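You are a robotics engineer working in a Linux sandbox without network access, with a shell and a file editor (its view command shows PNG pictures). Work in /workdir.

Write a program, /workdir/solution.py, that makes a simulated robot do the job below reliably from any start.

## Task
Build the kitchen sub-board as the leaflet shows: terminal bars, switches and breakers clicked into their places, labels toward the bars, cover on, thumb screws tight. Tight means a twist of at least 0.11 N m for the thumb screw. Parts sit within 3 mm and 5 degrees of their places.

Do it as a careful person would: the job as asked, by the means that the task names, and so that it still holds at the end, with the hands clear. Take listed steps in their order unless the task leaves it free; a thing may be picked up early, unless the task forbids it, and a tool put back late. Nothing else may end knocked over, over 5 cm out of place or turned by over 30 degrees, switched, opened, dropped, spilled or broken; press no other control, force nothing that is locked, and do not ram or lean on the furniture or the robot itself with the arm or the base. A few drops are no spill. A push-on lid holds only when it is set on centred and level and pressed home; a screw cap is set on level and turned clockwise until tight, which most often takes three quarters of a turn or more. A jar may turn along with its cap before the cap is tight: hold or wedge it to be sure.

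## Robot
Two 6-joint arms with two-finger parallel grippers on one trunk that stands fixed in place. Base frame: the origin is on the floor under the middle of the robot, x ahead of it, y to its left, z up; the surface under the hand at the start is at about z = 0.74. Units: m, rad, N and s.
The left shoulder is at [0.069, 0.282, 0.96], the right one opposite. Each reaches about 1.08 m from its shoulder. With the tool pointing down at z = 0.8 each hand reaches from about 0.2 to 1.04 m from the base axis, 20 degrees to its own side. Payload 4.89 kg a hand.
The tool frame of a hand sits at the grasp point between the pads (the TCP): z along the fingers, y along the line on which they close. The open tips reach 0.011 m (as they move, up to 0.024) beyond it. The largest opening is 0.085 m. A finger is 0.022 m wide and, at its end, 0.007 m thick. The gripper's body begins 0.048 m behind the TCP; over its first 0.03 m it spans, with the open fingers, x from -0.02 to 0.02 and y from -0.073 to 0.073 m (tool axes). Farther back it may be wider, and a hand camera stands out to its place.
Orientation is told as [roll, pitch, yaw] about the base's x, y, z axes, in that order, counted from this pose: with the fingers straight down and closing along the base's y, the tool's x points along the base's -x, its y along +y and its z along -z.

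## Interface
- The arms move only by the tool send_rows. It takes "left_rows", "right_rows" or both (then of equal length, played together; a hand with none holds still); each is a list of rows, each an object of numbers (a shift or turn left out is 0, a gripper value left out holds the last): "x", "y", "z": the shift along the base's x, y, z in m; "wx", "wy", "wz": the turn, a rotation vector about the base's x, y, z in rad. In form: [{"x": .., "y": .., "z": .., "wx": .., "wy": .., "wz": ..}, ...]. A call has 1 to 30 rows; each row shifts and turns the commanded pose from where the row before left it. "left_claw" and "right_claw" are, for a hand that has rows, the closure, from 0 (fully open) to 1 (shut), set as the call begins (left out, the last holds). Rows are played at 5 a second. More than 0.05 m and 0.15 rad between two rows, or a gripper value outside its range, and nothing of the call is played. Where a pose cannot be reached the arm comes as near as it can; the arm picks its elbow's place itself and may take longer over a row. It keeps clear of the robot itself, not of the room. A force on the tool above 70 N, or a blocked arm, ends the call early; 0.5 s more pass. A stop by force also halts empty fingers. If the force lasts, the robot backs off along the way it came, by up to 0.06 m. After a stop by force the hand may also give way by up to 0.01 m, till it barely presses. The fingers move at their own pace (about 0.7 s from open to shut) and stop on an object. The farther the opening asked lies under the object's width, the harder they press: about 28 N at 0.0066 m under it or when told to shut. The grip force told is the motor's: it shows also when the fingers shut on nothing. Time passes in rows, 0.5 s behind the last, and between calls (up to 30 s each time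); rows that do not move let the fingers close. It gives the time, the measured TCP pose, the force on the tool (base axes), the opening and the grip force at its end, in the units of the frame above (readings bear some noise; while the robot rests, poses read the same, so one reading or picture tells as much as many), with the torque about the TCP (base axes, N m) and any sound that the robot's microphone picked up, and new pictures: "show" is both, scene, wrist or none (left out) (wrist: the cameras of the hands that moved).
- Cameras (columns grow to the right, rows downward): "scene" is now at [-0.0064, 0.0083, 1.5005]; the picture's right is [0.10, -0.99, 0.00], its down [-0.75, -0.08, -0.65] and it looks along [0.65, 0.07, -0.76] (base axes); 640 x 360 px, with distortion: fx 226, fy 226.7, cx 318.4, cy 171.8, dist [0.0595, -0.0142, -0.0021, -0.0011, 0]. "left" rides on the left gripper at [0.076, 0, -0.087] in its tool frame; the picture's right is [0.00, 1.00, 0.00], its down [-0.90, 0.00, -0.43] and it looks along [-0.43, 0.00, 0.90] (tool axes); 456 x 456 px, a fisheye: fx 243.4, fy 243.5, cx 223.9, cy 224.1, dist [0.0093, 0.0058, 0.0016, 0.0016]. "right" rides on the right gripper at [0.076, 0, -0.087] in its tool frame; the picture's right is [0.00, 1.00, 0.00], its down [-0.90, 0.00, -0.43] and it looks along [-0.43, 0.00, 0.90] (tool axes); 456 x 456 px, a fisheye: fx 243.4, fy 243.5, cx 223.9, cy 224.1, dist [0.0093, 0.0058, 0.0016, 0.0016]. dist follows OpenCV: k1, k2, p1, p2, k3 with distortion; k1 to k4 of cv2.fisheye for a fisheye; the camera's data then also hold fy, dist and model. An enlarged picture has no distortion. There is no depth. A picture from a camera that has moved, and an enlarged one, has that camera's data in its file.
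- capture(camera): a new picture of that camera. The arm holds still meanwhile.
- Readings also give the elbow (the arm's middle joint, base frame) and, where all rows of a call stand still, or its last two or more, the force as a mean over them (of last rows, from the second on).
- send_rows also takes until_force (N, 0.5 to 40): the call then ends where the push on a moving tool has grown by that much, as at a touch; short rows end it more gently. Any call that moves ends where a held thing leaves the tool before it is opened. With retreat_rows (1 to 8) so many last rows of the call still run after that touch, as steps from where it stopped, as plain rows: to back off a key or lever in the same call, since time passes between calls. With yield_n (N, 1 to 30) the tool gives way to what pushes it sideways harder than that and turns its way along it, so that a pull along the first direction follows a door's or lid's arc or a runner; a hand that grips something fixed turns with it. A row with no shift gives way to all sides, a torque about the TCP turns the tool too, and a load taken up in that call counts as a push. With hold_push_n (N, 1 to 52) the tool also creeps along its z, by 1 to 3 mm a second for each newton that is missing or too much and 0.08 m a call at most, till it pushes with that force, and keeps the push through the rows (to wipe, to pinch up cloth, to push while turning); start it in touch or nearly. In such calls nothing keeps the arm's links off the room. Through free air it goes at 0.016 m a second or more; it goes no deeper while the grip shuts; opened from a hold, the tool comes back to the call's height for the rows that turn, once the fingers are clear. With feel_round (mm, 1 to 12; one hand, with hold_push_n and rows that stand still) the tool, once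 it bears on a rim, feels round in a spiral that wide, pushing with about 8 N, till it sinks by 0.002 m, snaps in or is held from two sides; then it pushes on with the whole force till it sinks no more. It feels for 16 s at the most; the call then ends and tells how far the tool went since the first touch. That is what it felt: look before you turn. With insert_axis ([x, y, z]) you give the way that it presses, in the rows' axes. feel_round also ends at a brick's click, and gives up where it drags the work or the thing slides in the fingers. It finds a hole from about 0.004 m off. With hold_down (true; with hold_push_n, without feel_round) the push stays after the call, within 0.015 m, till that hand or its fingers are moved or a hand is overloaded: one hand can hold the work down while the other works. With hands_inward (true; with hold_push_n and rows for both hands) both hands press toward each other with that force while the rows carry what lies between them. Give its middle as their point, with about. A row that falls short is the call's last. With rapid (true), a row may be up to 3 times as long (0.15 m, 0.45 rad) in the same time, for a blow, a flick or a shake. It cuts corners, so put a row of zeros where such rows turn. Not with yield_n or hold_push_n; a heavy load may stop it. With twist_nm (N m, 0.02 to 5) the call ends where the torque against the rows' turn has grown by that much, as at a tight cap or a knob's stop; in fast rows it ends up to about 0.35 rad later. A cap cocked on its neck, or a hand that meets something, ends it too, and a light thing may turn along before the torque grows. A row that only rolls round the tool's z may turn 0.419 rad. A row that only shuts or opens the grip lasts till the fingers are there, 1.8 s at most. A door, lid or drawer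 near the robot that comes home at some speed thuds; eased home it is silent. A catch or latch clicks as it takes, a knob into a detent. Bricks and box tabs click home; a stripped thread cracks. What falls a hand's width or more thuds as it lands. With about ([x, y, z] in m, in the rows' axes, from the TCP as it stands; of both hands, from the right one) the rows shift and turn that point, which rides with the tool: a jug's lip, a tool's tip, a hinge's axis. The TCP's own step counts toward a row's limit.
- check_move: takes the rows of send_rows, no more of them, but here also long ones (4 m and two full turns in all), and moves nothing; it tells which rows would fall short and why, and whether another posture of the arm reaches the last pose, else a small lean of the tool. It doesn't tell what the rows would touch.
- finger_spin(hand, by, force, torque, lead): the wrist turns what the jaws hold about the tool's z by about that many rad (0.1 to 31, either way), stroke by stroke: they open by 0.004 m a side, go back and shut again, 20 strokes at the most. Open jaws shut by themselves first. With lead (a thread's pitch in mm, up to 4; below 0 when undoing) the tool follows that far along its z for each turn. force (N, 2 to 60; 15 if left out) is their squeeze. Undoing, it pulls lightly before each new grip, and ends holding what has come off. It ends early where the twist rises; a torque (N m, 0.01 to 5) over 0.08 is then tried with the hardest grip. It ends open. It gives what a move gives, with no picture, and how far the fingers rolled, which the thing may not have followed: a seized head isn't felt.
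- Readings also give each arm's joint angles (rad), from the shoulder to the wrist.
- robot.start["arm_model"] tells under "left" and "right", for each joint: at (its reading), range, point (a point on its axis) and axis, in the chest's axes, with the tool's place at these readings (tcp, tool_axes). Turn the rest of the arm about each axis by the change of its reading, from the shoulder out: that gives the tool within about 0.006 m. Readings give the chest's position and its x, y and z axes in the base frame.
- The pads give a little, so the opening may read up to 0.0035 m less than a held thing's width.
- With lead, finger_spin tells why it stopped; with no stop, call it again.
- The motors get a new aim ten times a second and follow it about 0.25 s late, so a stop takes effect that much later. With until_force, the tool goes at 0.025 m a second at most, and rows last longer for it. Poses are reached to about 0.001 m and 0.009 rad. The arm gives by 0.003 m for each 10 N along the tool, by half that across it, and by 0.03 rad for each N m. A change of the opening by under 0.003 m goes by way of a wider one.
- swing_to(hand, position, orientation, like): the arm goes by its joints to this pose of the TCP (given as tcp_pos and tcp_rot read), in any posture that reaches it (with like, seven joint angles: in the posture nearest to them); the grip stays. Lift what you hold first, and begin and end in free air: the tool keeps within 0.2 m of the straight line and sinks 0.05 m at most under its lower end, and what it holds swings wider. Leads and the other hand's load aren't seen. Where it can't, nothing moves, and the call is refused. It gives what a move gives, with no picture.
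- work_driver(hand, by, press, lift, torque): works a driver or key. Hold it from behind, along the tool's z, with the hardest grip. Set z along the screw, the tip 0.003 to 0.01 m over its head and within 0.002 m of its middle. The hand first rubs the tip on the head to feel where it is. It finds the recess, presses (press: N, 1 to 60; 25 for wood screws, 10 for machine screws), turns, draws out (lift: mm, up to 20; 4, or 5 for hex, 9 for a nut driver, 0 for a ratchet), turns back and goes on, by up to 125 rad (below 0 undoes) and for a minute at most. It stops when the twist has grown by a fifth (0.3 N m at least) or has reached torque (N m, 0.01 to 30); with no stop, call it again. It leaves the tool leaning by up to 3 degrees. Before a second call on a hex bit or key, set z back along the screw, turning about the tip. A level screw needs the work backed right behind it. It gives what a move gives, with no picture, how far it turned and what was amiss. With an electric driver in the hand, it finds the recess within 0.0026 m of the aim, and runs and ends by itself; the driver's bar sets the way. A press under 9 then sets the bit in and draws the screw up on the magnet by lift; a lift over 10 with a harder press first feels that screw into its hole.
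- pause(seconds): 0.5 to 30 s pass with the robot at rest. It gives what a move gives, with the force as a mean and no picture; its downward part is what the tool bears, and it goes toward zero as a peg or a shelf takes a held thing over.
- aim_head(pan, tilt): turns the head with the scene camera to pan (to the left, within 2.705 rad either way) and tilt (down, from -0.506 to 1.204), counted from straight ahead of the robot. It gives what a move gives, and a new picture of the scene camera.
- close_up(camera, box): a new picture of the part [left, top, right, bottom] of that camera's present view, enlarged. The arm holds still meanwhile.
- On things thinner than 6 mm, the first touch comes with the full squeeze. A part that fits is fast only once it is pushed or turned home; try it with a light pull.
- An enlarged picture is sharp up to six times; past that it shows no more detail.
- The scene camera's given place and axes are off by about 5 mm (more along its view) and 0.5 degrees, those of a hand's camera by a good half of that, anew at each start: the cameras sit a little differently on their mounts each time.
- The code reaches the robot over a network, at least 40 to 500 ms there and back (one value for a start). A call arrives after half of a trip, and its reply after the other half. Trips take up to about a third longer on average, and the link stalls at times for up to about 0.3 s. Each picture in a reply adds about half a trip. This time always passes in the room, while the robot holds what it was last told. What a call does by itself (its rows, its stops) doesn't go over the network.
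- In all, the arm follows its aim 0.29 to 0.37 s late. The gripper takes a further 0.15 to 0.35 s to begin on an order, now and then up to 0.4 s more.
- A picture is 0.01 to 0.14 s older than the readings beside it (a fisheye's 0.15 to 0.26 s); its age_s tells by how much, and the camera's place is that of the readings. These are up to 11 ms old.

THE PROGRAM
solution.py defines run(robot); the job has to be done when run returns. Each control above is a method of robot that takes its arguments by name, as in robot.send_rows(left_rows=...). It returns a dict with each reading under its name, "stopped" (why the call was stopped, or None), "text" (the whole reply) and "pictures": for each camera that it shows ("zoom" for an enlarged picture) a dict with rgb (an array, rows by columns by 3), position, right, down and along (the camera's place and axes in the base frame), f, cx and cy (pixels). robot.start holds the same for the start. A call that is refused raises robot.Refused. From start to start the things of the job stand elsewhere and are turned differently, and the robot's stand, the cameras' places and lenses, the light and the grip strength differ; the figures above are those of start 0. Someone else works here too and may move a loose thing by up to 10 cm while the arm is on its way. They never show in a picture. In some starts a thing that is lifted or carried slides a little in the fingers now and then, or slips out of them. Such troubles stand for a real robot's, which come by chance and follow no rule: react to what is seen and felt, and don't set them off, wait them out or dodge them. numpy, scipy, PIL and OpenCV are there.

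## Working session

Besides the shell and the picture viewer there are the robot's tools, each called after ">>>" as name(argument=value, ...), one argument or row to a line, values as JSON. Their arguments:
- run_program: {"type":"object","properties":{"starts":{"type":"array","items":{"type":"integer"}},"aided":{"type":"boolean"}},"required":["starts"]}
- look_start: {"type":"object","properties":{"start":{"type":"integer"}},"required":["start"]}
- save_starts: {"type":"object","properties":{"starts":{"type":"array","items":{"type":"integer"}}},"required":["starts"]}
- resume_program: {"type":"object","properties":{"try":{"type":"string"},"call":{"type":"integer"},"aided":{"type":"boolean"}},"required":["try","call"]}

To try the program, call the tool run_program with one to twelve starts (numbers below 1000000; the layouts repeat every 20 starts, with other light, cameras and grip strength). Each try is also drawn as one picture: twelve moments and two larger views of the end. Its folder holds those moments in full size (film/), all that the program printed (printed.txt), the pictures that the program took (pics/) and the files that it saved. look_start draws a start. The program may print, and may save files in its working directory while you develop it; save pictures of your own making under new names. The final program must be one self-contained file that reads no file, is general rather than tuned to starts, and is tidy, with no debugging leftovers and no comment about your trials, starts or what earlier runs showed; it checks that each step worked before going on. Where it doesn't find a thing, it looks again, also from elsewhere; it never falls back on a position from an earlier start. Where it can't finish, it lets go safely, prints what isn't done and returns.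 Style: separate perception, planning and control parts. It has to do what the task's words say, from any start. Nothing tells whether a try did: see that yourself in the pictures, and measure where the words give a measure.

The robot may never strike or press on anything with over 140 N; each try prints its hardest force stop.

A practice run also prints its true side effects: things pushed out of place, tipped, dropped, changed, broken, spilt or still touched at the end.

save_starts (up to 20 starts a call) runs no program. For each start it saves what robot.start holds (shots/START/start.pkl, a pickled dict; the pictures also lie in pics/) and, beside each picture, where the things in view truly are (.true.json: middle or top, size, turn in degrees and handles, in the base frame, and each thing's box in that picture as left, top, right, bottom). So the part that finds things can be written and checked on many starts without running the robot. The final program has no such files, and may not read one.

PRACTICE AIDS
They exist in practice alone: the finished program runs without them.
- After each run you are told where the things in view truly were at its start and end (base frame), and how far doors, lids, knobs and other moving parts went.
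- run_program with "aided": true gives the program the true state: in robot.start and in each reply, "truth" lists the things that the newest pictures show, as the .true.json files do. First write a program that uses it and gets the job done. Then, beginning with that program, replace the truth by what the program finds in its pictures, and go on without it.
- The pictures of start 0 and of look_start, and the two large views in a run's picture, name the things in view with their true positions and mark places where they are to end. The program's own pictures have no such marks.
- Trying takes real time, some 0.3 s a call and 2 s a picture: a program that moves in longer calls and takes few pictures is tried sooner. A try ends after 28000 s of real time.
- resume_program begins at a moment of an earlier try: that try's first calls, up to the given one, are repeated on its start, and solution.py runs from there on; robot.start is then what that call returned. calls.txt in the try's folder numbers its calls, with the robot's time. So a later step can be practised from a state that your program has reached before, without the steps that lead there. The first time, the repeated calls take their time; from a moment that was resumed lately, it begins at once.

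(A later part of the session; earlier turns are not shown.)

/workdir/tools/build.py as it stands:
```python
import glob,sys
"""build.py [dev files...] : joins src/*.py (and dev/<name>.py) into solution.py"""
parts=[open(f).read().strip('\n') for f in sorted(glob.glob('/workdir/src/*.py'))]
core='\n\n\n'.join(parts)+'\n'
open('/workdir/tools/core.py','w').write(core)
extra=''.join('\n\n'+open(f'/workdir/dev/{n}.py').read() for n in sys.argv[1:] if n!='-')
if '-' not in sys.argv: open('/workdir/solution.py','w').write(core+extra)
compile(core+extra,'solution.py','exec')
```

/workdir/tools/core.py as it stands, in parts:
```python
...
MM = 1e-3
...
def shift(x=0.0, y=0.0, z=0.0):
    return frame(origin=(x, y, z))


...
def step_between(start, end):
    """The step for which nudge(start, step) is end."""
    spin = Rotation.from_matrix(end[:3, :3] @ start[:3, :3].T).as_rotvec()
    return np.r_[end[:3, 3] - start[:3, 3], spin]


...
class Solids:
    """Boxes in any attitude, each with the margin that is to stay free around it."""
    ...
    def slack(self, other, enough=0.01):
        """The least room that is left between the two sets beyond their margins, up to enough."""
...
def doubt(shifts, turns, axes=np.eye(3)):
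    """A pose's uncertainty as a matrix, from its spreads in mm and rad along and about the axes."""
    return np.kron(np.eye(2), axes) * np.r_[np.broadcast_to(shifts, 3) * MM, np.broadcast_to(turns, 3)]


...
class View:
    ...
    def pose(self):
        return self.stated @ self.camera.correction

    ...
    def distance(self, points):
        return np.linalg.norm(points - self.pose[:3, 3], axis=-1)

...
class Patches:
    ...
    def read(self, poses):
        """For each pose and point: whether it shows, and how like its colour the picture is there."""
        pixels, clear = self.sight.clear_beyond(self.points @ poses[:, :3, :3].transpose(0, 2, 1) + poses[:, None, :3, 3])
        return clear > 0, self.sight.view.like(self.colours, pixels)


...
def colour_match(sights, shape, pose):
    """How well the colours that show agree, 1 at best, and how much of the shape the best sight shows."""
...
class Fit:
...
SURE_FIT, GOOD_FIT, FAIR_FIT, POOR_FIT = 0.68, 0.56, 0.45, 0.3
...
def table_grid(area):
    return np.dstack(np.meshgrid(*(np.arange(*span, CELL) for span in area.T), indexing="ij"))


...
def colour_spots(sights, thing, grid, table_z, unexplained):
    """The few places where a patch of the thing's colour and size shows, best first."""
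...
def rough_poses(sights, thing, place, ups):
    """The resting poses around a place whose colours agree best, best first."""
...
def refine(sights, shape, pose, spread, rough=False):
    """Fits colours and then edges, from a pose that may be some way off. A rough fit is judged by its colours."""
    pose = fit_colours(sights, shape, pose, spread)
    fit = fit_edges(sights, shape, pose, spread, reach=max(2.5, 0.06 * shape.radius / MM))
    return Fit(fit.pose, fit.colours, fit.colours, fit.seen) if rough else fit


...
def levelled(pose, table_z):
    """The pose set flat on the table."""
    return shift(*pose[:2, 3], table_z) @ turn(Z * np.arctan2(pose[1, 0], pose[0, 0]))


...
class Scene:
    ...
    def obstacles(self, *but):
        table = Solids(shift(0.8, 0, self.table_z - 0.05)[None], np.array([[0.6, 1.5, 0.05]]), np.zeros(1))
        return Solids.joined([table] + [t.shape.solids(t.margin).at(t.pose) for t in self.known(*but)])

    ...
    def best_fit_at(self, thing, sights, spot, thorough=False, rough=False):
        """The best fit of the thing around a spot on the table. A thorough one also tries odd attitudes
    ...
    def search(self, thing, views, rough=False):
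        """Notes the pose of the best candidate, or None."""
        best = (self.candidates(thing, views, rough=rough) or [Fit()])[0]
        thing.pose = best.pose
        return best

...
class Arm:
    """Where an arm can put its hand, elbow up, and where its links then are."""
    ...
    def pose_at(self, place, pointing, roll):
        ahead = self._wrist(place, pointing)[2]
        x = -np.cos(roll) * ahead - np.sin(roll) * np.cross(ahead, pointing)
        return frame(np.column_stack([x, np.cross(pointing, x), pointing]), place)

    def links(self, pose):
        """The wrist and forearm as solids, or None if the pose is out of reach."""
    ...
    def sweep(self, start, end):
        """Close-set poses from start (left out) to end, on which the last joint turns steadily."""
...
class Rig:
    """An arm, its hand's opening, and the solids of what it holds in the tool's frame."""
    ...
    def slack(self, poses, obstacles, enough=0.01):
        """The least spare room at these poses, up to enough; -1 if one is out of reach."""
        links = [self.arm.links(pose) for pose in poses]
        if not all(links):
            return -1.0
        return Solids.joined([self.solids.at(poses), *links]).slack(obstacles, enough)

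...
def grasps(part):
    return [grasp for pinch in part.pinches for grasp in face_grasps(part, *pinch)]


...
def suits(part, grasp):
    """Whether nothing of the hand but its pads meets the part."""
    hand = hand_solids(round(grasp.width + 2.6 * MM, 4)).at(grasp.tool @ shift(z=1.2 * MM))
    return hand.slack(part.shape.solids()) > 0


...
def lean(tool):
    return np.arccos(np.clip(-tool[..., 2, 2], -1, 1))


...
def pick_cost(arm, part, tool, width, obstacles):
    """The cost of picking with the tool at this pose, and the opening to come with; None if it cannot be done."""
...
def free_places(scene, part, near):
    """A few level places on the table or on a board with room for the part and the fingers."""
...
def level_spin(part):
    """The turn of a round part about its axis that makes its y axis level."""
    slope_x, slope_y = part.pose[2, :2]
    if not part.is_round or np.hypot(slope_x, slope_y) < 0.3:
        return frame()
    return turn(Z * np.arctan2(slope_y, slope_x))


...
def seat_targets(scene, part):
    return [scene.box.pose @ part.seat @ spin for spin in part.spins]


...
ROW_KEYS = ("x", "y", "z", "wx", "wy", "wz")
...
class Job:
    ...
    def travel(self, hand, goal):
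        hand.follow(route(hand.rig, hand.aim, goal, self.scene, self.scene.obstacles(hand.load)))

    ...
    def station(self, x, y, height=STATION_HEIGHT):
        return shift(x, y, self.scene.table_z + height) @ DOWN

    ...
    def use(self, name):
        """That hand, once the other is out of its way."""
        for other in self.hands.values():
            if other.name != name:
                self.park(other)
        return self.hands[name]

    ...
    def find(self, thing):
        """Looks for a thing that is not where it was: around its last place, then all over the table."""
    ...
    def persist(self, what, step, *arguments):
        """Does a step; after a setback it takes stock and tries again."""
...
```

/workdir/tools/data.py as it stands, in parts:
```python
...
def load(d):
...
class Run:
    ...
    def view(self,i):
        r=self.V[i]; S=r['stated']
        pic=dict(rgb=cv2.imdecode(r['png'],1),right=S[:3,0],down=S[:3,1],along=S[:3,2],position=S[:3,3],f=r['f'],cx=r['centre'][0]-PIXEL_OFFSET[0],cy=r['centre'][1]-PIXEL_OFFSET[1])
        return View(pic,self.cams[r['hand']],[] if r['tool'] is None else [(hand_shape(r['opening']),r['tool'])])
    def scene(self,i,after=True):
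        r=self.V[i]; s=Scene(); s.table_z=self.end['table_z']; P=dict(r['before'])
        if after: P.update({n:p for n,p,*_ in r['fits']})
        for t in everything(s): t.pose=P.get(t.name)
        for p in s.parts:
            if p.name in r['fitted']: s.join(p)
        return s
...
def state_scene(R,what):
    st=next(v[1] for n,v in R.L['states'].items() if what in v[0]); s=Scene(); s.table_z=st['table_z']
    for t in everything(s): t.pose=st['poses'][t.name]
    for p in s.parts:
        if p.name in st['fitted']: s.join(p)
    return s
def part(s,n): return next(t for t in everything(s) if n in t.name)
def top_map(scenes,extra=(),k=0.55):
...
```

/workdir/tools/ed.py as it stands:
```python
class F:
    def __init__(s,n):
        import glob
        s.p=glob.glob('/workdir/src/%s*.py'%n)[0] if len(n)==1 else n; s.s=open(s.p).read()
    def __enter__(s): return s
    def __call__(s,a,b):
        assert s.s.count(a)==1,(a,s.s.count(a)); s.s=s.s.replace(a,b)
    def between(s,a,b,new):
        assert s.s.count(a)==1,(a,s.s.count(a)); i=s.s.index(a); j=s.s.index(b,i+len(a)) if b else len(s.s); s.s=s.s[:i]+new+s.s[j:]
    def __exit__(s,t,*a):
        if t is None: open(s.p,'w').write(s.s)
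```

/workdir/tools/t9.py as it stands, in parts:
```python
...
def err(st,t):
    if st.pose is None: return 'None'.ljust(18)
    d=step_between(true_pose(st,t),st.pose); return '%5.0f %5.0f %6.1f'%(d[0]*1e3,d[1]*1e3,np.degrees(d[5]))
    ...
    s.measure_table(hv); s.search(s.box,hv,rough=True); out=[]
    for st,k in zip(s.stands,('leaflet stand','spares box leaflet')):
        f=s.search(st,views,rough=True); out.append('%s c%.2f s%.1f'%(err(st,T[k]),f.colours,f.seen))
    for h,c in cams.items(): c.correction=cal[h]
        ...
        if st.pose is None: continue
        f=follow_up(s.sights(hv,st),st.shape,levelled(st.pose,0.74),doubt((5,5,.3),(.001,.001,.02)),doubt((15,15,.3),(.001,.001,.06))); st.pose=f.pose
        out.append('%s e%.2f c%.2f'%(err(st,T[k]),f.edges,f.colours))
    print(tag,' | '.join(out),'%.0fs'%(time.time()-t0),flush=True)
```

```bash
cd /workdir; export OMP_NUM_THREADS=1 OPENBLAS_NUM_THREADS=1; PYTHONPATH=tools python - <<'EOF'
from ed import F
with F('c') as r:
    r('''    ("paper", (-0.043, -0.127, 0.38), (0.008, 0.014, 0.22)),
    ("paper", (-0.034, -0.105, 0.15), (0.010, 0.017, 0.25)),
''','''    ("paper", (-0.033, -0.104, 0.22), (0.008, 0.014, 0.25)),
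    ("paper", (-0.043, -0.129, 0.36), (0.008, 0.014, 0.25)),
    ("paper", (-0.054, -0.160, 0.40), (0.008, 0.014, 0.25)),
''')
with F('d') as r:
    r('''            for pose in rough_poses(near[:4], thing, place, ODD_UPS if odd else thing.ups) if near else ():
''','''            for pose in rough_poses(near if rough else near[:4], thing, place, ODD_UPS if odd else thing.ups):
''')
    r('''        near.sort(key=lambda sight: sight.view.distance(above) / sight.view.f)
        odd, best = thorough and isinstance(thing, Part), Fit()
''','''        near.sort(key=lambda sight: sight.view.distance(above) / sight.view.f)
        odd, best = thorough and isinstance(thing, Part), Fit()
        if not near:
            return best
''')
    r('''    def search_block(self, views):''','''    def search_stand(self, stand, views):
        """Notes roughly where a stand is. Its colour shows far from its middle, so the search moves on from a find."""
        sights, grid = self.sights(views, stand), table_grid(self.area)
        best = Fit()
        for spot in colour_spots(sights, stand, grid[grid[:, 0, 0] > STANDS_BEYOND], self.table_z, True):
            for _ in range(2):
                if best.weight < SURE_FIT:
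                    fit = self.best_fit_at(stand, sights, spot, rough=True)
                    best = max(best, fit, key=lambda fit: fit.weight)
                    spot = spot if fit.pose is None else fit.pose[:2, 3]
        stand.pose = best.pose if best.weight > FAIR_FIT else None

    def sharpen_stands(self, views):
        """Fits the stands' edges to views of calibrated cameras."""
        for stand in (stand for stand in self.stands if stand.pose is not None):
            fit = refine(self.sights(views, stand), stand.shape, levelled(stand.pose, self.table_z),
                         doubt((8, 8, 0.3), (0.001, 0.001, 0.03)))
            if fit.merit > GOOD_FIT:
                stand.pose = fit.pose

    def search_block(self, views):''')
    r('''ODD_UPS = ''','''STANDS_BEYOND = 0.7
ODD_UPS = ''')
with F('g') as r:
    r('''            scene.search(stand, views + head_views, rough=True)
        for name in self.hands:
            self.persist(f"calibrating the {name} camera", self.calibrate, name)
''','''            scene.search_stand(stand, views + head_views)
        for name in self.hands:
            self.persist(f"calibrating the {name} camera", self.calibrate, name)
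        scene.sharpen_stands(views)
''')
EOF
python tools/build.py -; cd tools; python - <<'EOF'
s=open('t9.py').read()
s=s.replace("f=s.search(st,views,rough=True); out.append('%s c%.2f s%.1f'%(err(st,T[k]),f.colours,f.seen))","s.search_stand(st,views); out.append('%s c%.2f'%(err(st,T[k]),0 if st.pose is None else colour_match(s.sights(views,st),st.shape,st.pose)[0]))")
s=s.replace("    for st,k in zip(s.stands,('leaflet stand','spares box leaflet')):\n        if st.pose is None","    s.sharpen_stands(hv)\n    for st,k in zip(s.stands,('leaflet stand','spares box leaflet')):\n        if st.pose is None")
i=s.index("        f=follow_up"); j=s.index("    print(tag")
s=s[:i]+"        out.append(err(st,T[k]))\n"+s[j:]
open('t9.py','w').write(s)
EOF
(python t9.py 0 > o0.txt 2>&1 &) ; (python t9.py 1 > o1.txt 2>&1 &); sleep 5; grep -n "fell short\|plan\|==" ../runs/019_start402/log.txt | cut -c1-190 | head -40
```

```text
4: 23    45 == calibrating the left camera
12: 35   103 == calibrating the right camera
40: 53   192 == fitting the blue terminal bar
41: 53   192   plan left seat w14/28 tcp [0 0 28] z [0.00 0.00 -1.00] lean 0.01/0.00 roll -1.6/0.6 7s
65: 75   262 == fitting the green terminal bar
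66: 75   262   plan left seat w14/28 tcp [0 0 30] z [0.00 0.00 -1.00] lean 0.03/0.00 roll 1.1/0.7 5s
90: 97   306 == fitting the main switch
91: 97   306   plan right seat w45/59 tcp [0 0 70] z [0.00 0.00 -1.00] lean 0.16/0.00 roll -0.6/-0.4 3s
115:120   355 == fitting the trip switch
116:120   355   plan left DOWN at [540 -133 748] w45/59 tcp [11 0 70] z [-0.71 0.00 -0.71] lean 0.77/0.79 roll -1.6/0.1 4s
117:122   374 !! grasp the arm fell short
130:142   422   plan left DOWN at [540 -134 748] w45/59 tcp [11 0 70] z [-0.71 0.00 -0.71] lean 0.77/0.79 roll -1.6/0.1 1s
131:144   444 !! grasp the arm fell short
142:162   488   plan left DOWN at [540 -134 748] w45/59 tcp [11 0 70] z [-0.71 0.00 -0.71] lean 0.77/0.79 roll -1.6/0.1 1s
143:164   513 !! grasp the arm fell short
154:182   556   plan left DOWN at [540 -134 748] w45/59 tcp [11 0 70] z [-0.71 0.00 -0.71] lean 0.77/0.79 roll -1.6/0.1 1s
155:184   577 !! grasp the arm fell short
```

```bash
cd /workdir/tools; export OMP_NUM_THREADS=1 OPENBLAS_NUM_THREADS=1; grep -h "plan\|!!" ../runs/019_start407/log.txt | cut -c1-170 | sed -n 3,9p;  grep -h "plan\|!!" ../runs/019_start404/log.txt | cut -c1-170 | sed -n 1,18p; cat > t12.py <<'EOF'
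from data import *
S=[];E=[]
for tag,what in (('407','main sw'),('404','second thumb'),('402','trip'),('412','trip')):
    R=Run(tag)
    try: s=state_scene(R,'fitting the '+what)
    except StopIteration: what='first thumb'; s=state_scene(R,'fitting the '+what)
    p=part(s,what); S.append(s); pl=free_places(s,p,p.pose[:3,3]); print(tag,p.name,p.middle,p.pose[:3,2],pl)
    E.append([Solids(np.array([shift(*q) for q in pl]),np.full((len(pl),3),0.05),None)])
top_map(S,E)
EOF
python t12.py
```

```text
 98   310   plan right DOWN at [662 -136 757] w45/59 tcp [-12 0 59] z [1.00 0.00 -0.00] lean 0.01/0.00 roll 0.5/-0.2 4s
114   353   plan right DOWN at [662 -136 757] w45/59 tcp [-12 0 59] z [1.00 0.00 -0.00] lean 0.01/0.00 roll -0.2/-0.2 1s
129   378   plan right DOWN at [662 -136 757] w45/59 tcp [-12 0 59] z [1.00 0.00 -0.00] lean 0.00/0.00 roll -0.2/-0.2 1s
144   405   plan right DOWN at [662 -136 757] w45/59 tcp [-12 0 59] z [1.00 0.00 -0.00] lean 0.00/0.00 roll -0.2/-0.2 1s
154   421 !! fit setting it down does not bring it nearer to its seat
175   470   plan right DOWN at [662 -136 757] w45/59 tcp [-12 0 59] z [1.00 0.00 -0.00] lean 0.00/0.00 roll -0.2/-0.2 1s
190   509   plan right DOWN at [662 -136 757] w45/59 tcp [-12 0 59] z [1.00 0.00 -0.00] lean 0.00/0.00 roll -0.2/-0.2 1s
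 55   236 !! plan_transfer there is no way to grasp it
 72   303   plan left seat w60/74 tcp [0 6 31] z [0.00 0.00 -1.00] lean 0.03/0.00 roll -1.3/-1.0 11s
 94   375   plan left seat w14/28 tcp [0 0 32] z [0.00 0.00 -1.00] lean 0.02/0.00 roll 0.1/0.5 5s
116   424   plan right seat w45/59 tcp [0 0 70] z [0.00 0.00 -1.00] lean 0.01/0.00 roll 2.6/2.8 4s
140   480   plan right seat w45/59 tcp [0 0 68] z [0.00 0.00 -1.00] lean 0.00/0.00 roll -1.0/2.8 3s
164   535   plan right seat w45/59 tcp [6 0 68] z [0.00 0.00 -1.00] lean 0.01/0.00 roll 1.5/2.8 4s
187   589   plan right seat w45/59 tcp [6 0 68] z [0.00 0.00 -1.00] lean 0.01/0.00 roll 1.4/2.8 5s
211   646   plan right seat w45/59 tcp [6 0 68] z [0.00 0.00 -1.00] lean 0.01/0.00 roll 1.6/2.8 4s
233   701   plan right seat w45/59 tcp [6 0 68] z [0.00 0.00 -1.00] lean 0.00/0.01 roll 1.5/2.8 4s
256   757   plan left seat w13/27 tcp [0 37 64] z [0.00 0.00 -1.00] lean 0.01/0.00 roll -2.2/0.6 1s
289   847   plan left seat w18/32 tcp [0 0 39] z [0.00 0.00 -1.00] lean 0.00/0.00 roll 0.1/0.2 1s
372   979   plan left DOWN at [553 234 749] w18/32 tcp [20 0 18] z [-1.00 -0.00 -0.00] lean 0.00/0.00 roll -1.5/-0.9 13s
394  1039   plan left DOWN at [553 234 749] w18/32 tcp [20 0 21] z [-1.00 -0.00 -0.00] lean 0.00/0.00 roll -0.9/-0.9 14s
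416  1098   plan left DOWN at [526 242 749] w18/32 tcp [20 -0 21] z [-1.00 0.00 -0.00] lean 0.00/0.00 roll -0.9/0.1 15s
428  1139   plan left DOWN at [528 229 749] w18/32 tcp [20 0 18] z [-1.00 -0.00 -0.00] lean 0.00/0.00 roll -0.5/-0.4 14s
450  1201   plan left DOWN at [528 229 749] w18/32 tcp [20 0 18] z [-1.00 -0.00 -0.00] lean 0.00/0.00 roll -0.4/-0.4 12s
460  1231 !! fit setting it down does not bring it nearer to its seat
487  1303   plan left DOWN at [528 228 749] w18/32 tcp [20 0 18] z [-1.00 -0.00 -0.00] lean 0.00/0.00 roll -0.4/-0.4 12s
407 main switch [ 0.83 -0.28  0.76] [0.88 0.47 0.  ] [array([ 0.7 , -0.14,  0.74]), array([ 0.72, -0.04,  0.74]), array([0.72, 0.06, 0.74])]
404 second thumb screw [0.72 0.2  0.75] [-0.06 -1.    0.  ] [array([0.56, 0.22, 0.74]), array([0.66, 0.22, 0.74]), array([0.6 , 0.32, 0.75])]
402 trip switch [ 0.4  -0.23  0.76] [-0.92 -0.38  0.01] [array([ 0.54, -0.13,  0.75]), array([ 0.4 , -0.21,  0.74]), array([ 0.4 , -0.11,  0.74])]Traceback (most recent call last):
  File "/workdir/tools/t12.py", line 7, in <module>
    p=part(s,what); S.append(s); pl=free_places(s,p,p.pose[:3,3]); print(tag,p.name,p.middle,p.pose[:3,2],pl)
                                                    ~~~~~~^^^^^^
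TypeError: 'NoneType' object is not subscriptable
```

View /workdir/view/a.png

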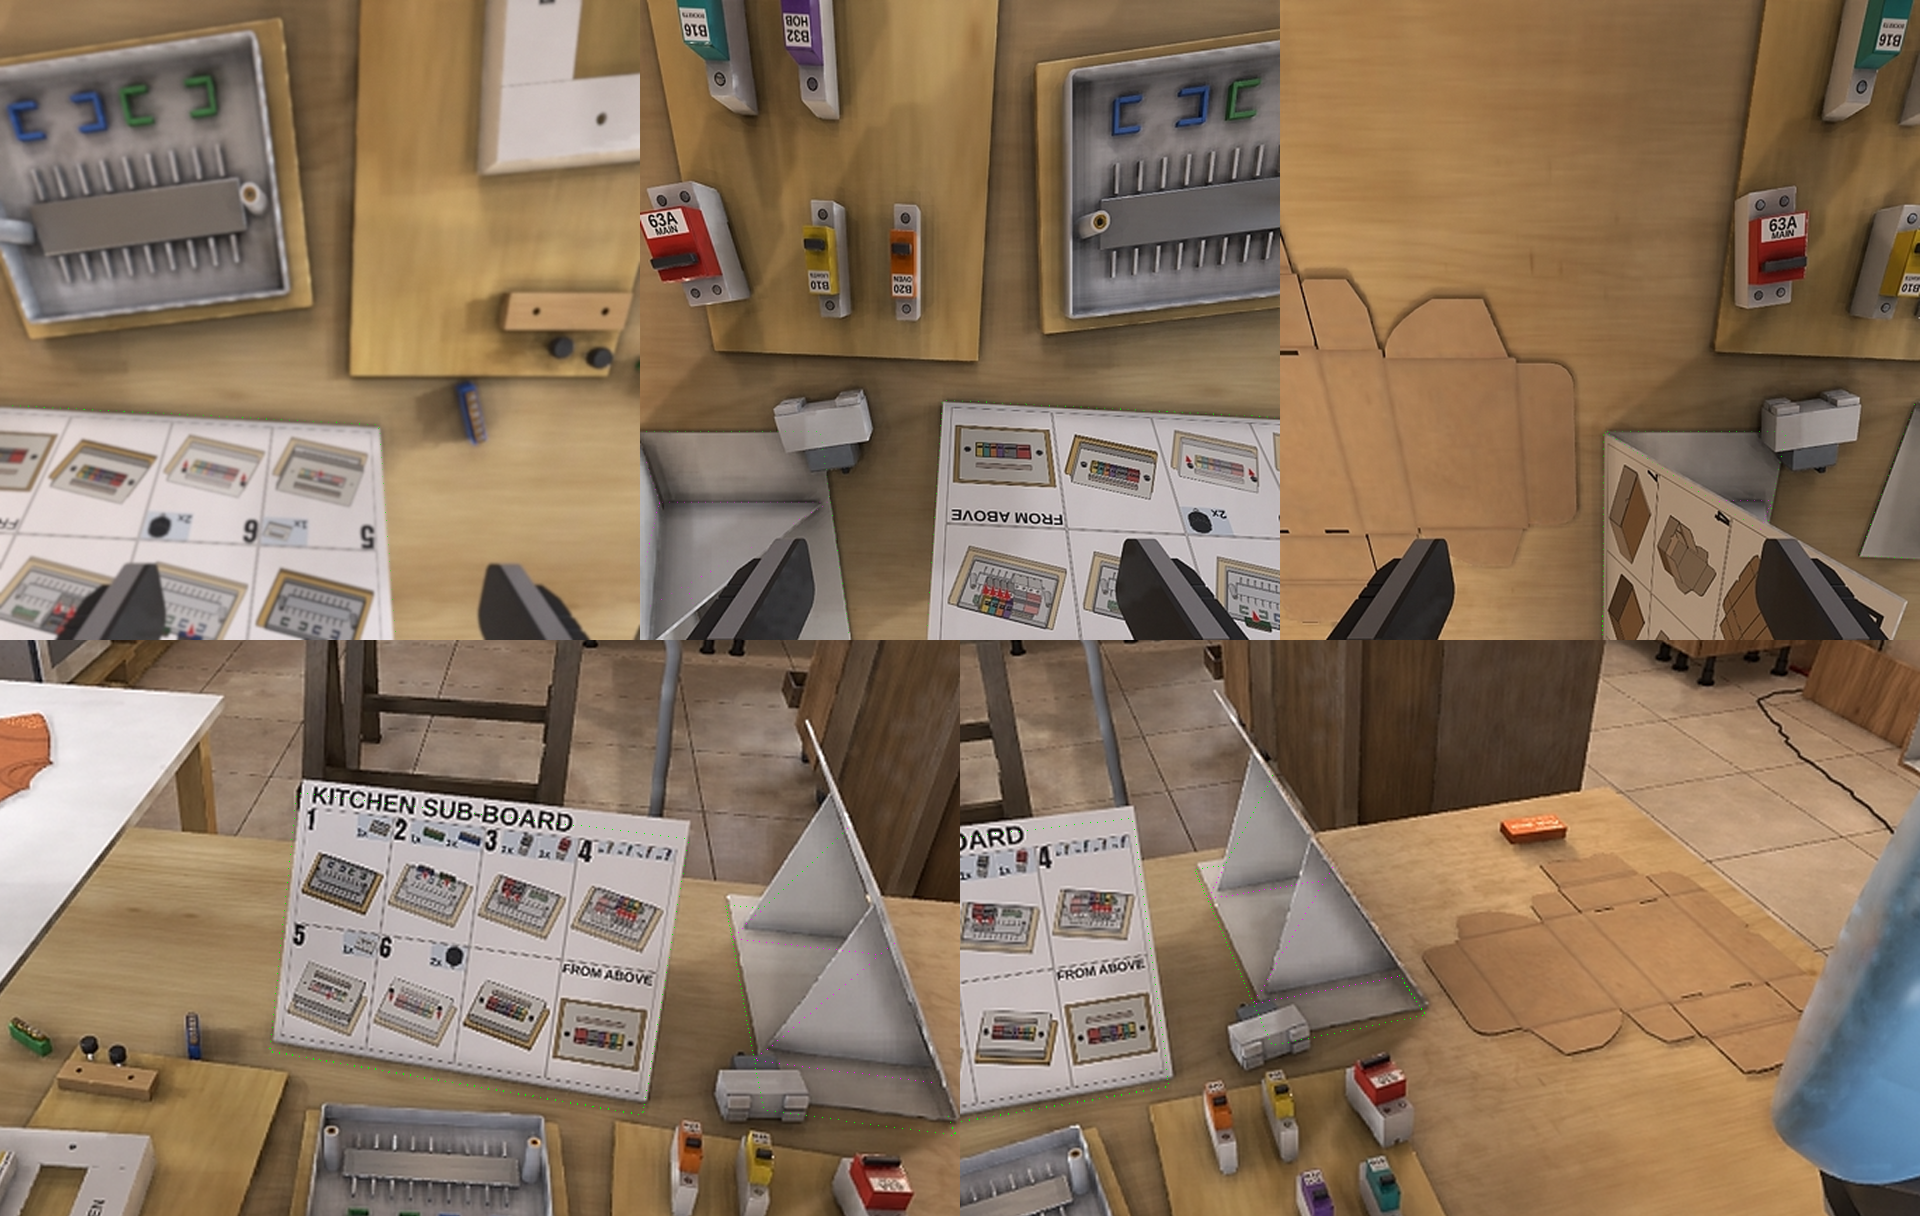

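```bash
cd /workdir/tools; cat tsearch.py; sleep 240; sort o0.txt o1.txt
```

```text
from data import *
def report(th,fit,T,dt):
    t=T.get(th.name); pose=fit.pose
    for k in('screw','board'):
        if th.name.endswith(k) and pose is not None: t=min((T[n] for n in T if n.endswith(k)),key=lambda t:np.linalg.norm(t['centre']-pose[:3,3]))
    s='%-12s e%.2f c%.2f s%.1f %2.0fs'%(th.name[:12],fit.edges,fit.colours,fit.seen,dt); bad=pose is None
    if pose is not None:
        m=apply(pose,th.shape.middle); yaw=np.degrees(np.arctan2(pose[1,0],pose[0,0])); tilt=np.degrees(np.arccos(np.clip(pose[2,2],-1,1)))
        if t:
            p=360/th.symmetry; dy=(yaw-t['yaw']+p/2)%p-p/2; d=(m-t['centre'])*1000
            s+=' d %s yaw %+.0f tilt %.0f/%d'%(np.round(d).astype(int),dy,tilt,t['tilt'])
            bad=np.linalg.norm(d)>(20 if 'stand' in th.name else 6) or (abs(dy)>6 and th.symmetry<3 and t['tilt']<45) or abs(tilt-t['tilt'])>15
        else: s+=' at %s yaw %.0f'%(np.round(m,3).tolist(),yaw)
    return s,bad
def go(d,verbose):
    views,cams,T=load(d); s=Scene(); out=[]; t00=time.time()
    P=pickle.load(open(d+'/stand.pkl','rb')); T['other stand']=dict(centre=apply(P,s.stands[1].shape.middle),yaw=0,tilt=0)
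    wrist=views[:8]
    def show(th,fit,t0):
        line,bad=report(th,fit,T,time.time()-t0)
        if verbose or bad or fit.weight<0.45: out.append(('!' if bad else ' ')+line)
        return bad
    def find(th,vs,**k):
        t0=time.time(); show(th,s.search(th,vs,**k),t0)
    s.measure_table(wrist); cs={h:c.correction for h,c in cams.items()}
    for c in cams.values(): c.correction=frame()
    find(s.box,wrist,rough=True)
    for st in s.stands: find(st,views,rough=True)
    for h in cs: cams[h].correction=cs[h]
    s.box.pose=true_pose(s.box,T['back box'])
    s.track(s.box,wrist)
    for th in sorted(s.parts,key=lambda p:p.colour in('slate','dark')):
        t0=time.time()
        for fit in s.candidates(th,wrist):
            if not show(th,fit,t0) or min(np.linalg.norm(apply(fit.pose,th.shape.middle)-T[n]['centre']) for n in T if n[-9:]==th.name[-9:] and ('screw' in n or n==th.name))<0.02: th.pose=fit.pose; break
        else: out.append('!! '+th.name)
    for th in s.boards: find(th,wrist)
    t0=time.time(); show(s.block,s.search_block(wrist),t0)
    print('== %s %.0fs y%.2f..%.2f'%(d[-3:],time.time()-t00,*s.area[:,1]),*out,sep='\n  ',flush=True)
    pickle.dump({t.name:t.pose for t in everything(s)},open(d+'/found.pkl','wb'))
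    return s,views
if __name__=='__main__':
    for a in sys.argv[2:]:
        s,views=go(glob.glob('/workdir/runs/0*_start'+a)[0],sys.argv[1]=='v')
    if sys.argv[1]=='v':
        ims=[draw(v,everything(s),k=1) for v in views]
        r1=np.hstack([ims[i] for i in(1,7,0,6)]); r2=np.hstack([ims[i] for i in(3,5,2,4)])
        cv2.imwrite('/workdir/view/a.png',np.vstack([r1,r2])[...,::-1])
118     3     5    2.0 c0.67 s1.0 |     2    17    2.9 c0.74 s1.0 |     1     0    0.2 e0.68 c0.72 |     1     2    0.8 e0.54 c0.81 80s
119    -0    -6   -0.1 c0.77 s1.0 |    -2     4   -0.1 c0.64 s1.0 |     1    -1    0.4 e0.52 c0.78 |     0     2   -0.1 e0.69 c0.76 88s
400     3    -0   -0.6 c0.82 |    -1     0   -0.4 c0.61 |     3     0   -0.2 |     2     1    0.0 122s
401     3    -1    0.2 c0.81 |     1     5   -0.1 c0.77 |     2    -1    0.2 |     0    -0   -0.1 50s
402     3    -2    0.2 c0.79 |     2    -2   -0.3 c0.71 |     2     0    0.1 |     0     1   -0.1 37s
404     0    -6   -1.4 c0.81 |    -5    -2   -0.1 c0.77 |     1     1    0.2 |    -1     1   -0.1 32s
405     2    -2   -0.0 c0.74 |     1    -1   -0.4 c0.75 |     2     1    0.2 |     0    -1   -0.0 33s
407     0    -1   -0.1 c0.73 |     2    13    2.2 c0.69 |     2    -1   -0.4 |     1    -1    0.1 38s
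408    -1     1    0.0 c0.78 |    -4    -1    0.5 c0.75 |     1    -1   -0.2 |     1    -1   -0.1 55s
410     1     5    1.7 c0.82 |     3     4    0.1 c0.83 |     3    -0    0.5 |     1    -1    0.1 84s
```

```bash
cd /workdir/tools; export OMP_NUM_THREADS=1 OPENBLAS_NUM_THREADS=1; cat > t13.py <<'EOF'
from data import *
R=Run('404'); s=state_scene(R,'end'); p=part(s,'second thumb'); print(p.middle*1e3,p.pose[:3,:3],s.table_z,[t.name for t in s.loose])
arms=[Arm('left'),Arm('right')]; ob=s.obstacles(p); T=seat_targets(s,p); sp=level_spin(p)
print((p.pose@sp)[:3,:3])
n=0
for g in sorted(grasps(p),key=lambda g:g.cost):
    t=p.pose@sp@g.tool
    if lean(t)<1 and lean(T[0]@g.tool)<1:
        n+=1
        if n<25: print(np.round(g.tool[:3,3]*1e3),g.tool[:3,2],g.tool[:3,1],'%.2f'%g.cost,suits(p,g),'%.1f'%(1e3*Rig(arms[0],g.width).slack([t@shift(z=MM)],ob)),pick_cost(arms[0],p,t,g.width,ob),[round(1e3*Rig(arms[0],g.width).slack([x@g.tool],ob),1) for x in T[::2]])
EOF
python t13.py
```

```text
[539.92 239.15 749.67] [[ 0.    0.    1.  ]
 [ 0.01 -1.   -0.  ]
 [ 1.    0.01 -0.  ]] 0.7393636877929124 ['second thumb screw']
[[ 0.  0.  1.]
 [ 0. -1. -0.]
 [ 1. -0. -0.]]
[11.  0. 32.] [-0.71  0.   -0.71] [0. 1. 0.] 0.61 True -1000.0 None [np.float64(-1.7), np.float64(-1.7), np.float64(-4.3), np.float64(-4.2), np.float64(-4.7), np.float64(-1.7)]
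[11.  0. 32.] [-0.71  0.   -0.71] [-0. -1. -0.] 0.61 True -4.9 None [np.float64(-1.7), np.float64(-1.7), np.float64(-4.3), np.float64(-16.3), np.float64(-4.7), -1000.0]
[10.  0. 31.] [-0.71  0.   -0.71] [0. 1. 0.] 0.61 True -1000.0 None [np.float64(-3.1), np.float64(-3.1), np.float64(-4.3), np.float64(-5.6), np.float64(-5.6), np.float64(-3.1)]
[10.  0. 31.] [-0.71  0.   -0.71] [-0. -1. -0.] 0.61 True -6.3 None [np.float64(-3.1), np.float64(-3.1), np.float64(-4.3), np.float64(-16.3), np.float64(-5.6), -1000.0]
[ 8.  0. 29.] [-0.71  0.   -0.71] [0. 1. 0.] 0.61 True -1000.0 None [np.float64(-4.6), np.float64(-4.6), np.float64(-4.6), np.float64(-6.5), np.float64(-7.0), np.float64(-4.6)]
[ 8.  0. 29.] [-0.71  0.   -0.71] [-0. -1. -0.] 0.61 True -7.7 None [np.float64(-4.6), np.float64(-4.6), np.float64(-4.6), np.float64(-16.3), np.float64(-7.0), -1000.0]
[ 7.  0. 28.] [-0.71  0.   -0.71] [0. 1. 0.] 0.61 True -1000.0 None [np.float64(-6.0), np.float64(-6.0), np.float64(-6.0), np.float64(-6.5), np.float64(-8.4), np.float64(-6.0)]
[ 7.  0. 28.] [-0.71  0.   -0.71] [-0. -1. -0.] 0.61 True -9.1 None [np.float64(-6.0), np.float64(-6.0), np.float64(-6.0), np.float64(-17.0), np.float64(-8.4), -1000.0]
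[13.  0. 34.] [-0.71  0.   -0.71] [0. 1. 0.] 0.65 True -1000.0 None [np.float64(-0.3), np.float64(-0.3), np.float64(-4.3), np.float64(-2.8), np.float64(-4.7), np.float64(-0.3)]
[13.  0. 34.] [-0.71  0.   -0.71] [-0. -1. -0.] 0.65 True -3.5 None [np.float64(-0.3), np.float64(-0.3), np.float64(-4.3), np.float64(-16.0), np.float64(-4.7), -1000.0]
[13.  0. 30.] [-0.71  0.   -0.71] [0. 1. 0.] 0.66 True -1000.0 None [np.float64(-3.9), np.float64(-3.9), np.float64(-6.2), np.float64(-6.3), np.float64(-7.4), np.float64(-3.9)]
[13.  0. 30.] [-0.71  0.   -0.71] [-0. -1. -0.] 0.66 True -2.8 None [np.float64(-3.9), np.float64(-3.9), np.float64(-6.2), np.float64(-19.3), np.float64(-7.4), -1000.0]
[ 9.  0. 34.] [-0.71  0.   -0.71] [0. 1. 0.] 0.66 True -1000.0 None [np.float64(0.4), np.float64(-0.8), np.float64(-2.4), np.float64(-2.1), np.float64(-2.4), np.float64(-0.8)]
[ 9.  0. 34.] [-0.71  0.   -0.71] [-0. -1. -0.] 0.66 True -7.0 None [np.float64(0.4), np.float64(-0.8), np.float64(-2.4), np.float64(-16.0), np.float64(-2.4), -1000.0]
[12.  0. 29.] [-0.71  0.   -0.71] [0. 1. 0.] 0.66 True -1000.0 None [np.float64(-5.3), np.float64(-5.3), np.float64(-6.2), np.float64(-6.5), np.float64(-7.7), np.float64(-5.3)]
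[12.  0. 29.] [-0.71  0.   -0.71] [-0. -1. -0.] 0.66 True -4.2 None [np.float64(-5.3), np.float64(-5.3), np.float64(-6.2), np.float64(-19.3), np.float64(-7.7), -1000.0]
[ 8.  0. 33.] [-0.71  0.   -0.71] [0. 1. 0.] 0.66 True -1000.0 None [np.float64(-1.0), np.float64(-1.6), np.float64(-2.4), np.float64(-3.5), np.float64(-3.5), np.float64(-1.6)]
[ 8.  0. 33.] [-0.71  0.   -0.71] [-0. -1. -0.] 0.66 True -8.4 None [np.float64(-1.0), np.float64(-1.6), np.float64(-2.4), np.float64(-16.0), np.float64(-3.5), -1000.0]
[11.  0. 27.] [-0.71  0.   -0.71] [0. 1. 0.] 0.66 True -1000.0 None [np.float64(-6.7), np.float64(-6.7), np.float64(-6.7), np.float64(-6.7), np.float64(-8.4), np.float64(-6.7)]
[11.  0. 27.] [-0.71  0.   -0.71] [-0. -1. -0.] 0.66 True -5.6 None [np.float64(-6.7), np.float64(-6.7), np.float64(-6.7), np.float64(-19.3), np.float64(-8.4), -1000.0]
[ 6.  0. 32.] [-0.71  0.   -0.71] [0. 1. 0.] 0.66 True -1000.0 None [np.float64(-2.4), np.float64(-2.4), np.float64(-2.4), np.float64(-3.5), np.float64(-4.9), np.float64(-2.4)]
[ 6.  0. 32.] [-0.71  0.   -0.71] [-0. -1. -0.] 0.66 True -9.8 None [np.float64(-2.4), np.float64(-2.4), np.float64(-2.4), np.float64(-16.0), np.float64(-4.9), -1000.0]
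[ 9.  0. 26.] [-0.71  0.   -0.71] [0. 1. 0.] 0.66 True -1000.0 None [np.float64(-8.1), np.float64(-8.1), np.float64(-8.1), np.float64(-8.1), np.float64(-9.8), np.float64(-8.1)]
[ 9.  0. 26.] [-0.71  0.   -0.71] [-0. -1. -0.] 0.66 True -7.0 None [np.float64(-8.1), np.float64(-8.1), np.float64(-8.1), np.float64(-19.3), np.float64(-9.8), -1000.0]
```

```bash
cd /workdir; cat dev/arm1.py; ls runs/013_start131x runs/012_start131 runs/011_start131; sort tools/o0.txt tools/o1.txt | tr -d '\000' | grep -v e0
```

```text
def run(robot):
    h=Hand(robot,'right'); cmd=h.pose.copy(); out=[]
    def go(tag,steps,**k):
        nonlocal cmd
        for s in steps: cmd=nudge(cmd,np.array(s,float))
        r=h._send(steps,**k); out.append('%-8s %5.1f %s'%(tag,r['t'],' '.join('%5.1f'%v for v in step_between(cmd,h.pose)*1e3)))
    z=[0]*6
    go('still',[z]); go('still',[z]*3)
    for i in range(2):
        go('far',[[0,-0.03,-0.02,0,0,0]]*5); go('still',[z]); go('still',[z]*3)
        go('back',[[0,0.03,0.02,0,0,0]]*5+[z]*2); go('still',[z])
    for i in range(3):
        go('feel',[[0,0,-0.005,0,0,0]]*8,until_force=4); go('still',[z])
    for i in range(6): go('tiny',[[0.0005,0,0,0,0,0],z])
    for i in range(4): go('2mm',[[0,0.002,0,0,0,0],z])
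    go('claw',[z]*3,opening=0.03); go('claw',[z]*1,opening=0.0); go('claw',[z]*1,opening=0.024)
    for i in range(4): go('roll',[[0,0,0,0,0,0.375*(-1)**i]]*4)
    open('log.txt','w').write('\n'.join(out))
runs/011_start131:
calls.txt
film
film.png
log.pkl
log.txt
pics
printed.txt
solution.py

runs/012_start131:
calls.txt
film
film.png
log.pkl
log.txt
pics
printed.txt
solution.py

runs/013_start131x:
calls.txt
film
film.png
log.txt
pics
printed.txt
solution.py
400     3    -0   -0.6 c0.82 |    -1     0   -0.4 c0.61 |     3     0   -0.2 |     2     1    0.0 122s
401     3    -1    0.2 c0.81 |     1     5   -0.1 c0.77 |     2    -1    0.2 |     0    -0   -0.1 50s
402     3    -2    0.2 c0.79 |     2    -2   -0.3 c0.71 |     2     0    0.1 |     0     1   -0.1 37s
404     0    -6   -1.4 c0.81 |    -5    -2   -0.1 c0.77 |     1     1    0.2 |    -1     1   -0.1 32s
405     2    -2   -0.0 c0.74 |     1    -1   -0.4 c0.75 |     2     1    0.2 |     0    -1   -0.0 33s
407     0    -1   -0.1 c0.73 |     2    13    2.2 c0.69 |     2    -1   -0.4 |     1    -1    0.1 38s
408    -1     1    0.0 c0.78 |    -4    -1    0.5 c0.75 |     1    -1   -0.2 |     1    -1   -0.1 55s
410     1     5    1.7 c0.82 |     3     4    0.1 c0.83 |     3    -0    0.5 |     1    -1    0.1 84s
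411    -2     4   -0.3 c0.78 |    -2     7    0.7 c0.73 |     1    -1   -0.4 |     0    -1   -0.0 61s
412     5     0    0.1 c0.81 |     8    -1   -0.3 c0.53 |     4     1   -0.0 |     1     3   -0.1 91s
418     2     1   -0.3 c0.81 |     2     3   -0.0 c0.80 |     1     0   -0.1 |    -0     1   -0.0 59s
```

```bash
cd /workdir; export OMP_NUM_THREADS=1 OPENBLAS_NUM_THREADS=1; cat > dev/reach.py <<'EOF'
def run(robot):
    import pickle
    job=Job(robot); rnd=np.random.default_rng(1); out=[]
    for name in ('left','right'):
        h=job.use(name); start=job.station(0.58,0.2*h.arm.side); job.travel(h,start); n=0
        while n<260:
            le=rnd.choice([0,0.5,0.79,0.79,0.79]); az=rnd.uniform(0,6.28)
            p=np.array([rnd.uniform(0.32,1.0),h.arm.side*rnd.uniform(-0.4,0.7),rnd.choice([0.78,0.9,1.0])])
            if n%2: p[0]=rnd.uniform(0.32,0.55)
            pose=h.arm.pose_at(p,np.array([np.sin(le)*np.cos(az),np.sin(le)*np.sin(az),-np.cos(le)]),rnd.uniform(-2.8,2.8))
            way=h.arm.sweep(h.aim,pose)
            if not all(h.arm.links(q) for q in way): continue
            way=way[::-1][::max(1,len(way)//8)][::-1]; n+=1
            rows=[dict(zip(ROW_KEYS,map(float,step_between(a,b)))) for a,b in zip([h.aim,*way],way)]
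            try: r=robot.check_move(**{name+'_rows':rows}); r={k:v for k,v in r.items() if k!='pictures'}
            except robot.Refused as e: r=dict(text='REFUSED %s'%e)
            out.append((name,way,r))
    pickle.dump(out,open('reach.pkl','wb'))
EOF
python tools/build.py reach; ps aux | grep t9 | head
```

```text
agent     5953  0.0  0.0   4320  2680 ?        S    23:33   0:00 grep t9
```

>>> run_program(
  starts=[402],
  aided=true,
)

```text
start 402: the program ran to its end; ended at 152 s after 524 calls; force stops 0; side effects: none; picture: runs/020_start402/film.png
truly, at the start (base frame, m): sub-board back box middle [0.528, 0.126, 0.775], turned -164.0 degrees; sub-board cover middle [0.567, 0.425, 0.776], turned -90.0 degrees; red main switch middle [0.602, -0.35, 0.783], turned 133.0 degrees; grey trip switch middle [0.396, -0.226, 0.758], turned 22.0 degrees; purple hob breaker middle [0.539, -0.199, 0.787], turned -90.0 degrees; orange oven breaker middle [0.68, -0.138, 0.787], turned -90.0 degrees; teal socket breaker middle [0.539, -0.261, 0.787], turned -90.0 degrees; yellow light breaker middle [0.679, -0.2, 0.787], turned -90.0 degrees; blue terminal bar middle [0.852, 0.375, 0.752], turned -84.0 degrees; green terminal bar middle [0.387, 0.304, 0.752], turned -110.0 degrees; thumb screw middle [0.74, 0.358, 0.763], turned 41.0 degrees; thumb screw middle [0.682, 0.391, 0.763], turned -13.0 degrees; sub-board parts board middle [0.609, -0.199, 0.744], turned -90.0 degrees; sub-board parts board middle [0.625, 0.425, 0.753], turned -90.0 degrees
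truly, at the end (base frame, m): sub-board back box middle [0.528, 0.126, 0.775], turned -164.0 degrees; sub-board cover middle [0.567, 0.425, 0.776], turned -90.0 degrees; red main switch middle [0.602, -0.35, 0.783], turned 133.0 degrees; grey trip switch middle [0.396, -0.226, 0.758], turned 22.0 degrees; purple hob breaker middle [0.539, -0.199, 0.787], turned -90.0 degrees; orange oven breaker middle [0.68, -0.138, 0.787], turned -90.0 degrees; teal socket breaker middle [0.539, -0.261, 0.787], turned -90.0 degrees; yellow light breaker middle [0.679, -0.2, 0.787], turned -90.0 degrees; blue terminal bar middle [0.852, 0.375, 0.752], turned -84.0 degrees; green terminal bar middle [0.387, 0.304, 0.752], turned -110.0 degrees; thumb screw middle [0.74, 0.358, 0.763], turned 41.0 degrees; thumb screw middle [0.682, 0.391, 0.763], turned -13.0 degrees; sub-board parts board middle [0.609, -0.199, 0.744], turned -90.0 degrees
truly, parts that move: brown spares box left inner wall turns from 90 (shut) to 0 (open) degrees: 0 at the start, 0 to 0 on the way, 0 at the end
```

```bash
cd /workdir/tools; export OMP_NUM_THREADS=1 OPENBLAS_NUM_THREADS=1; cat > t14.py <<'EOF'
from data import *
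import re,collections
O=pickle.load(open('../runs/020_start402/reach.pkl','rb'))
print(O[0][2])
C=collections.Counter(re.sub(r'[-\d.]+','#',r['text'])[:230] for _,_,r in O)
for k,v in C.most_common(14): print(v,repr(k))
EOF
python t14.py
```

```text
{'stopped': None, 'text': 'every row is in reach', 'every row is in reach': '', 'truth': [{'name': 'sub-board back box', 'centre': [0.528, 0.126, 0.775], 'size': [0.26, 0.19, 0.071], 'yaw': -164.0, 'tilt': 0, 'foot_top_z': [0.74, 0.811]}, {'name': 'sub-board cover', 'centre': [0.567, 0.425, 0.776], 'size': [0.232, 0.172, 0.055], 'yaw': -90.0, 'tilt': 0, 'foot_top_z': [0.749, 0.804]}, {'name': 'red main switch', 'centre': [0.602, -0.35, 0.783], 'size': [0.036, 0.082, 0.076], 'yaw': 133.0, 'tilt': 9, 'foot_top_z': [0.739, 0.827]}, {'name': 'grey trip switch', 'centre': [0.396, -0.226, 0.758], 'size': [0.036, 0.082, 0.076], 'yaw': 22.0, 'tilt': 90, 'foot_top_z': [0.74, 0.775]}, {'name': 'purple hob breaker', 'centre': [0.539, -0.199, 0.787], 'size': [0.018, 0.082, 0.076], 'yaw': -90.0, 'tilt': 0, 'foot_top_z': [0.749, 0.825]}, {'name': 'orange oven breaker', 'centre': [0.68, -0.138, 0.787], 'size': [0.018, 0.082, 0.076], 'yaw': -90.0, 'tilt': 0, 'foot_top_z': [0.749, 0.825]}, {'name': 'teal socket breaker', 'centre': [0.539, -0.261, 0.787], 'size': [0.018, 0.082, 0.076], 'yaw': -90.0, 'tilt': 0, 'foot_top_z': [0.749, 0.825]}, {'name': 'yellow light breaker', 'centre': [0.679, -0.2, 0.787], 'size': [0.018, 0.082, 0.076], 'yaw': -90.0, 'tilt': 0, 'foot_top_z': [0.749, 0.825]}, {'name': 'blue terminal bar', 'centre': [0.852, 0.375, 0.752], 'size': [0.06, 0.014, 0.025], 'yaw': -84.0, 'tilt': 0, 'foot_top_z': [0.74, 0.765]}, {'name': 'green terminal bar', 'centre': [0.387, 0.304, 0.752], 'size': [0.06, 0.014, 0.025], 'yaw': -110.0,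 'tilt': 0, 'foot_top_z': [0.74, 0.765]}, {'name': 'thumb screw', 'centre': [0.74, 0.358, 0.763], 'size': [0.019, 0.019, 0.028], 'yaw': 41.0, 'tilt': 0, 'foot_top_z': [0.749, 0.777]}, {'name': 'thumb screw', 'centre': [0.682, 0.391, 0.763], 'size': [0.019, 0.019, 0.028], 'yaw': -13.0, 'tilt': 0, 'foot_top_z': [0.749, 0.777]}, {'name': 'blue hinge carton', 'centre': [0.53, -0.73, 0.749], 'size': [0.1, 0.052, 0.019], 'yaw': 86.0, 'tilt': 0, 'foot_top_z': [0.74, 0.759]}, {'name': 'sub-board parts board', 'centre': [0.625, 0.425, 0.753], 'size': [0.25, 0.3, 0.027], 'yaw': -90.0, 'tilt': 0, 'foot_top_z': [0.74, 0.767]}, {'name': 'brown spares box left inner wall', 'centre': [0.651, -0.755, 0.741], 'handles': [[0.627, -0.755, 0.741]], 'moves': 'turns', 'axis': [0.0, 1.0, 0.0], 'pivot': [0.682, -0.755, 0.741], 'now': 0.0, 'shut_open': [90.0, 0.0]}, {'name': 'sub-board leaflet', 'centre': [0.921, 0.084, 0.873], 'size': [0.42, 0.193, 0.265], 'yaw': -79.0, 'tilt': 0, 'foot_top_z': [0.74, 1.005]}]}
509 'every row is in reach'
4 'left hand would fall short: row # (row #: the arm would meet the other arm; short by # m and # rad; no clear posture reaches the last pose from here; it does with the tool turned by [#, #, #] rad about the base axes)'
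3 'right hand would fall short: row # (row #: the arm would meet the other arm; short by # m and # rad; no clear posture reaches the last pose from here; it does with the tool turned by [#, #, #] rad about the base axes)'
1 'left hand would fall short: row #, # (row #: the arm would meet the other arm; short by # m and # rad; no clear posture reaches the last pose from here)'
1 'left hand would fall short: row # (row #: the arm would meet the other arm; short by # m and # rad; no clear posture reaches the last pose from here)'
1 'right hand would fall short: row #, # (row #: the arm would meet the other arm; short by # m and # rad; no clear posture reaches the last pose from here)'
1 'right hand would fall short: row #, # (row #: the arm would meet the other arm; short by # m and # rad; no clear posture reaches the last pose from here; it does with the tool turned by [#, #, #] rad about the base axes)'
```

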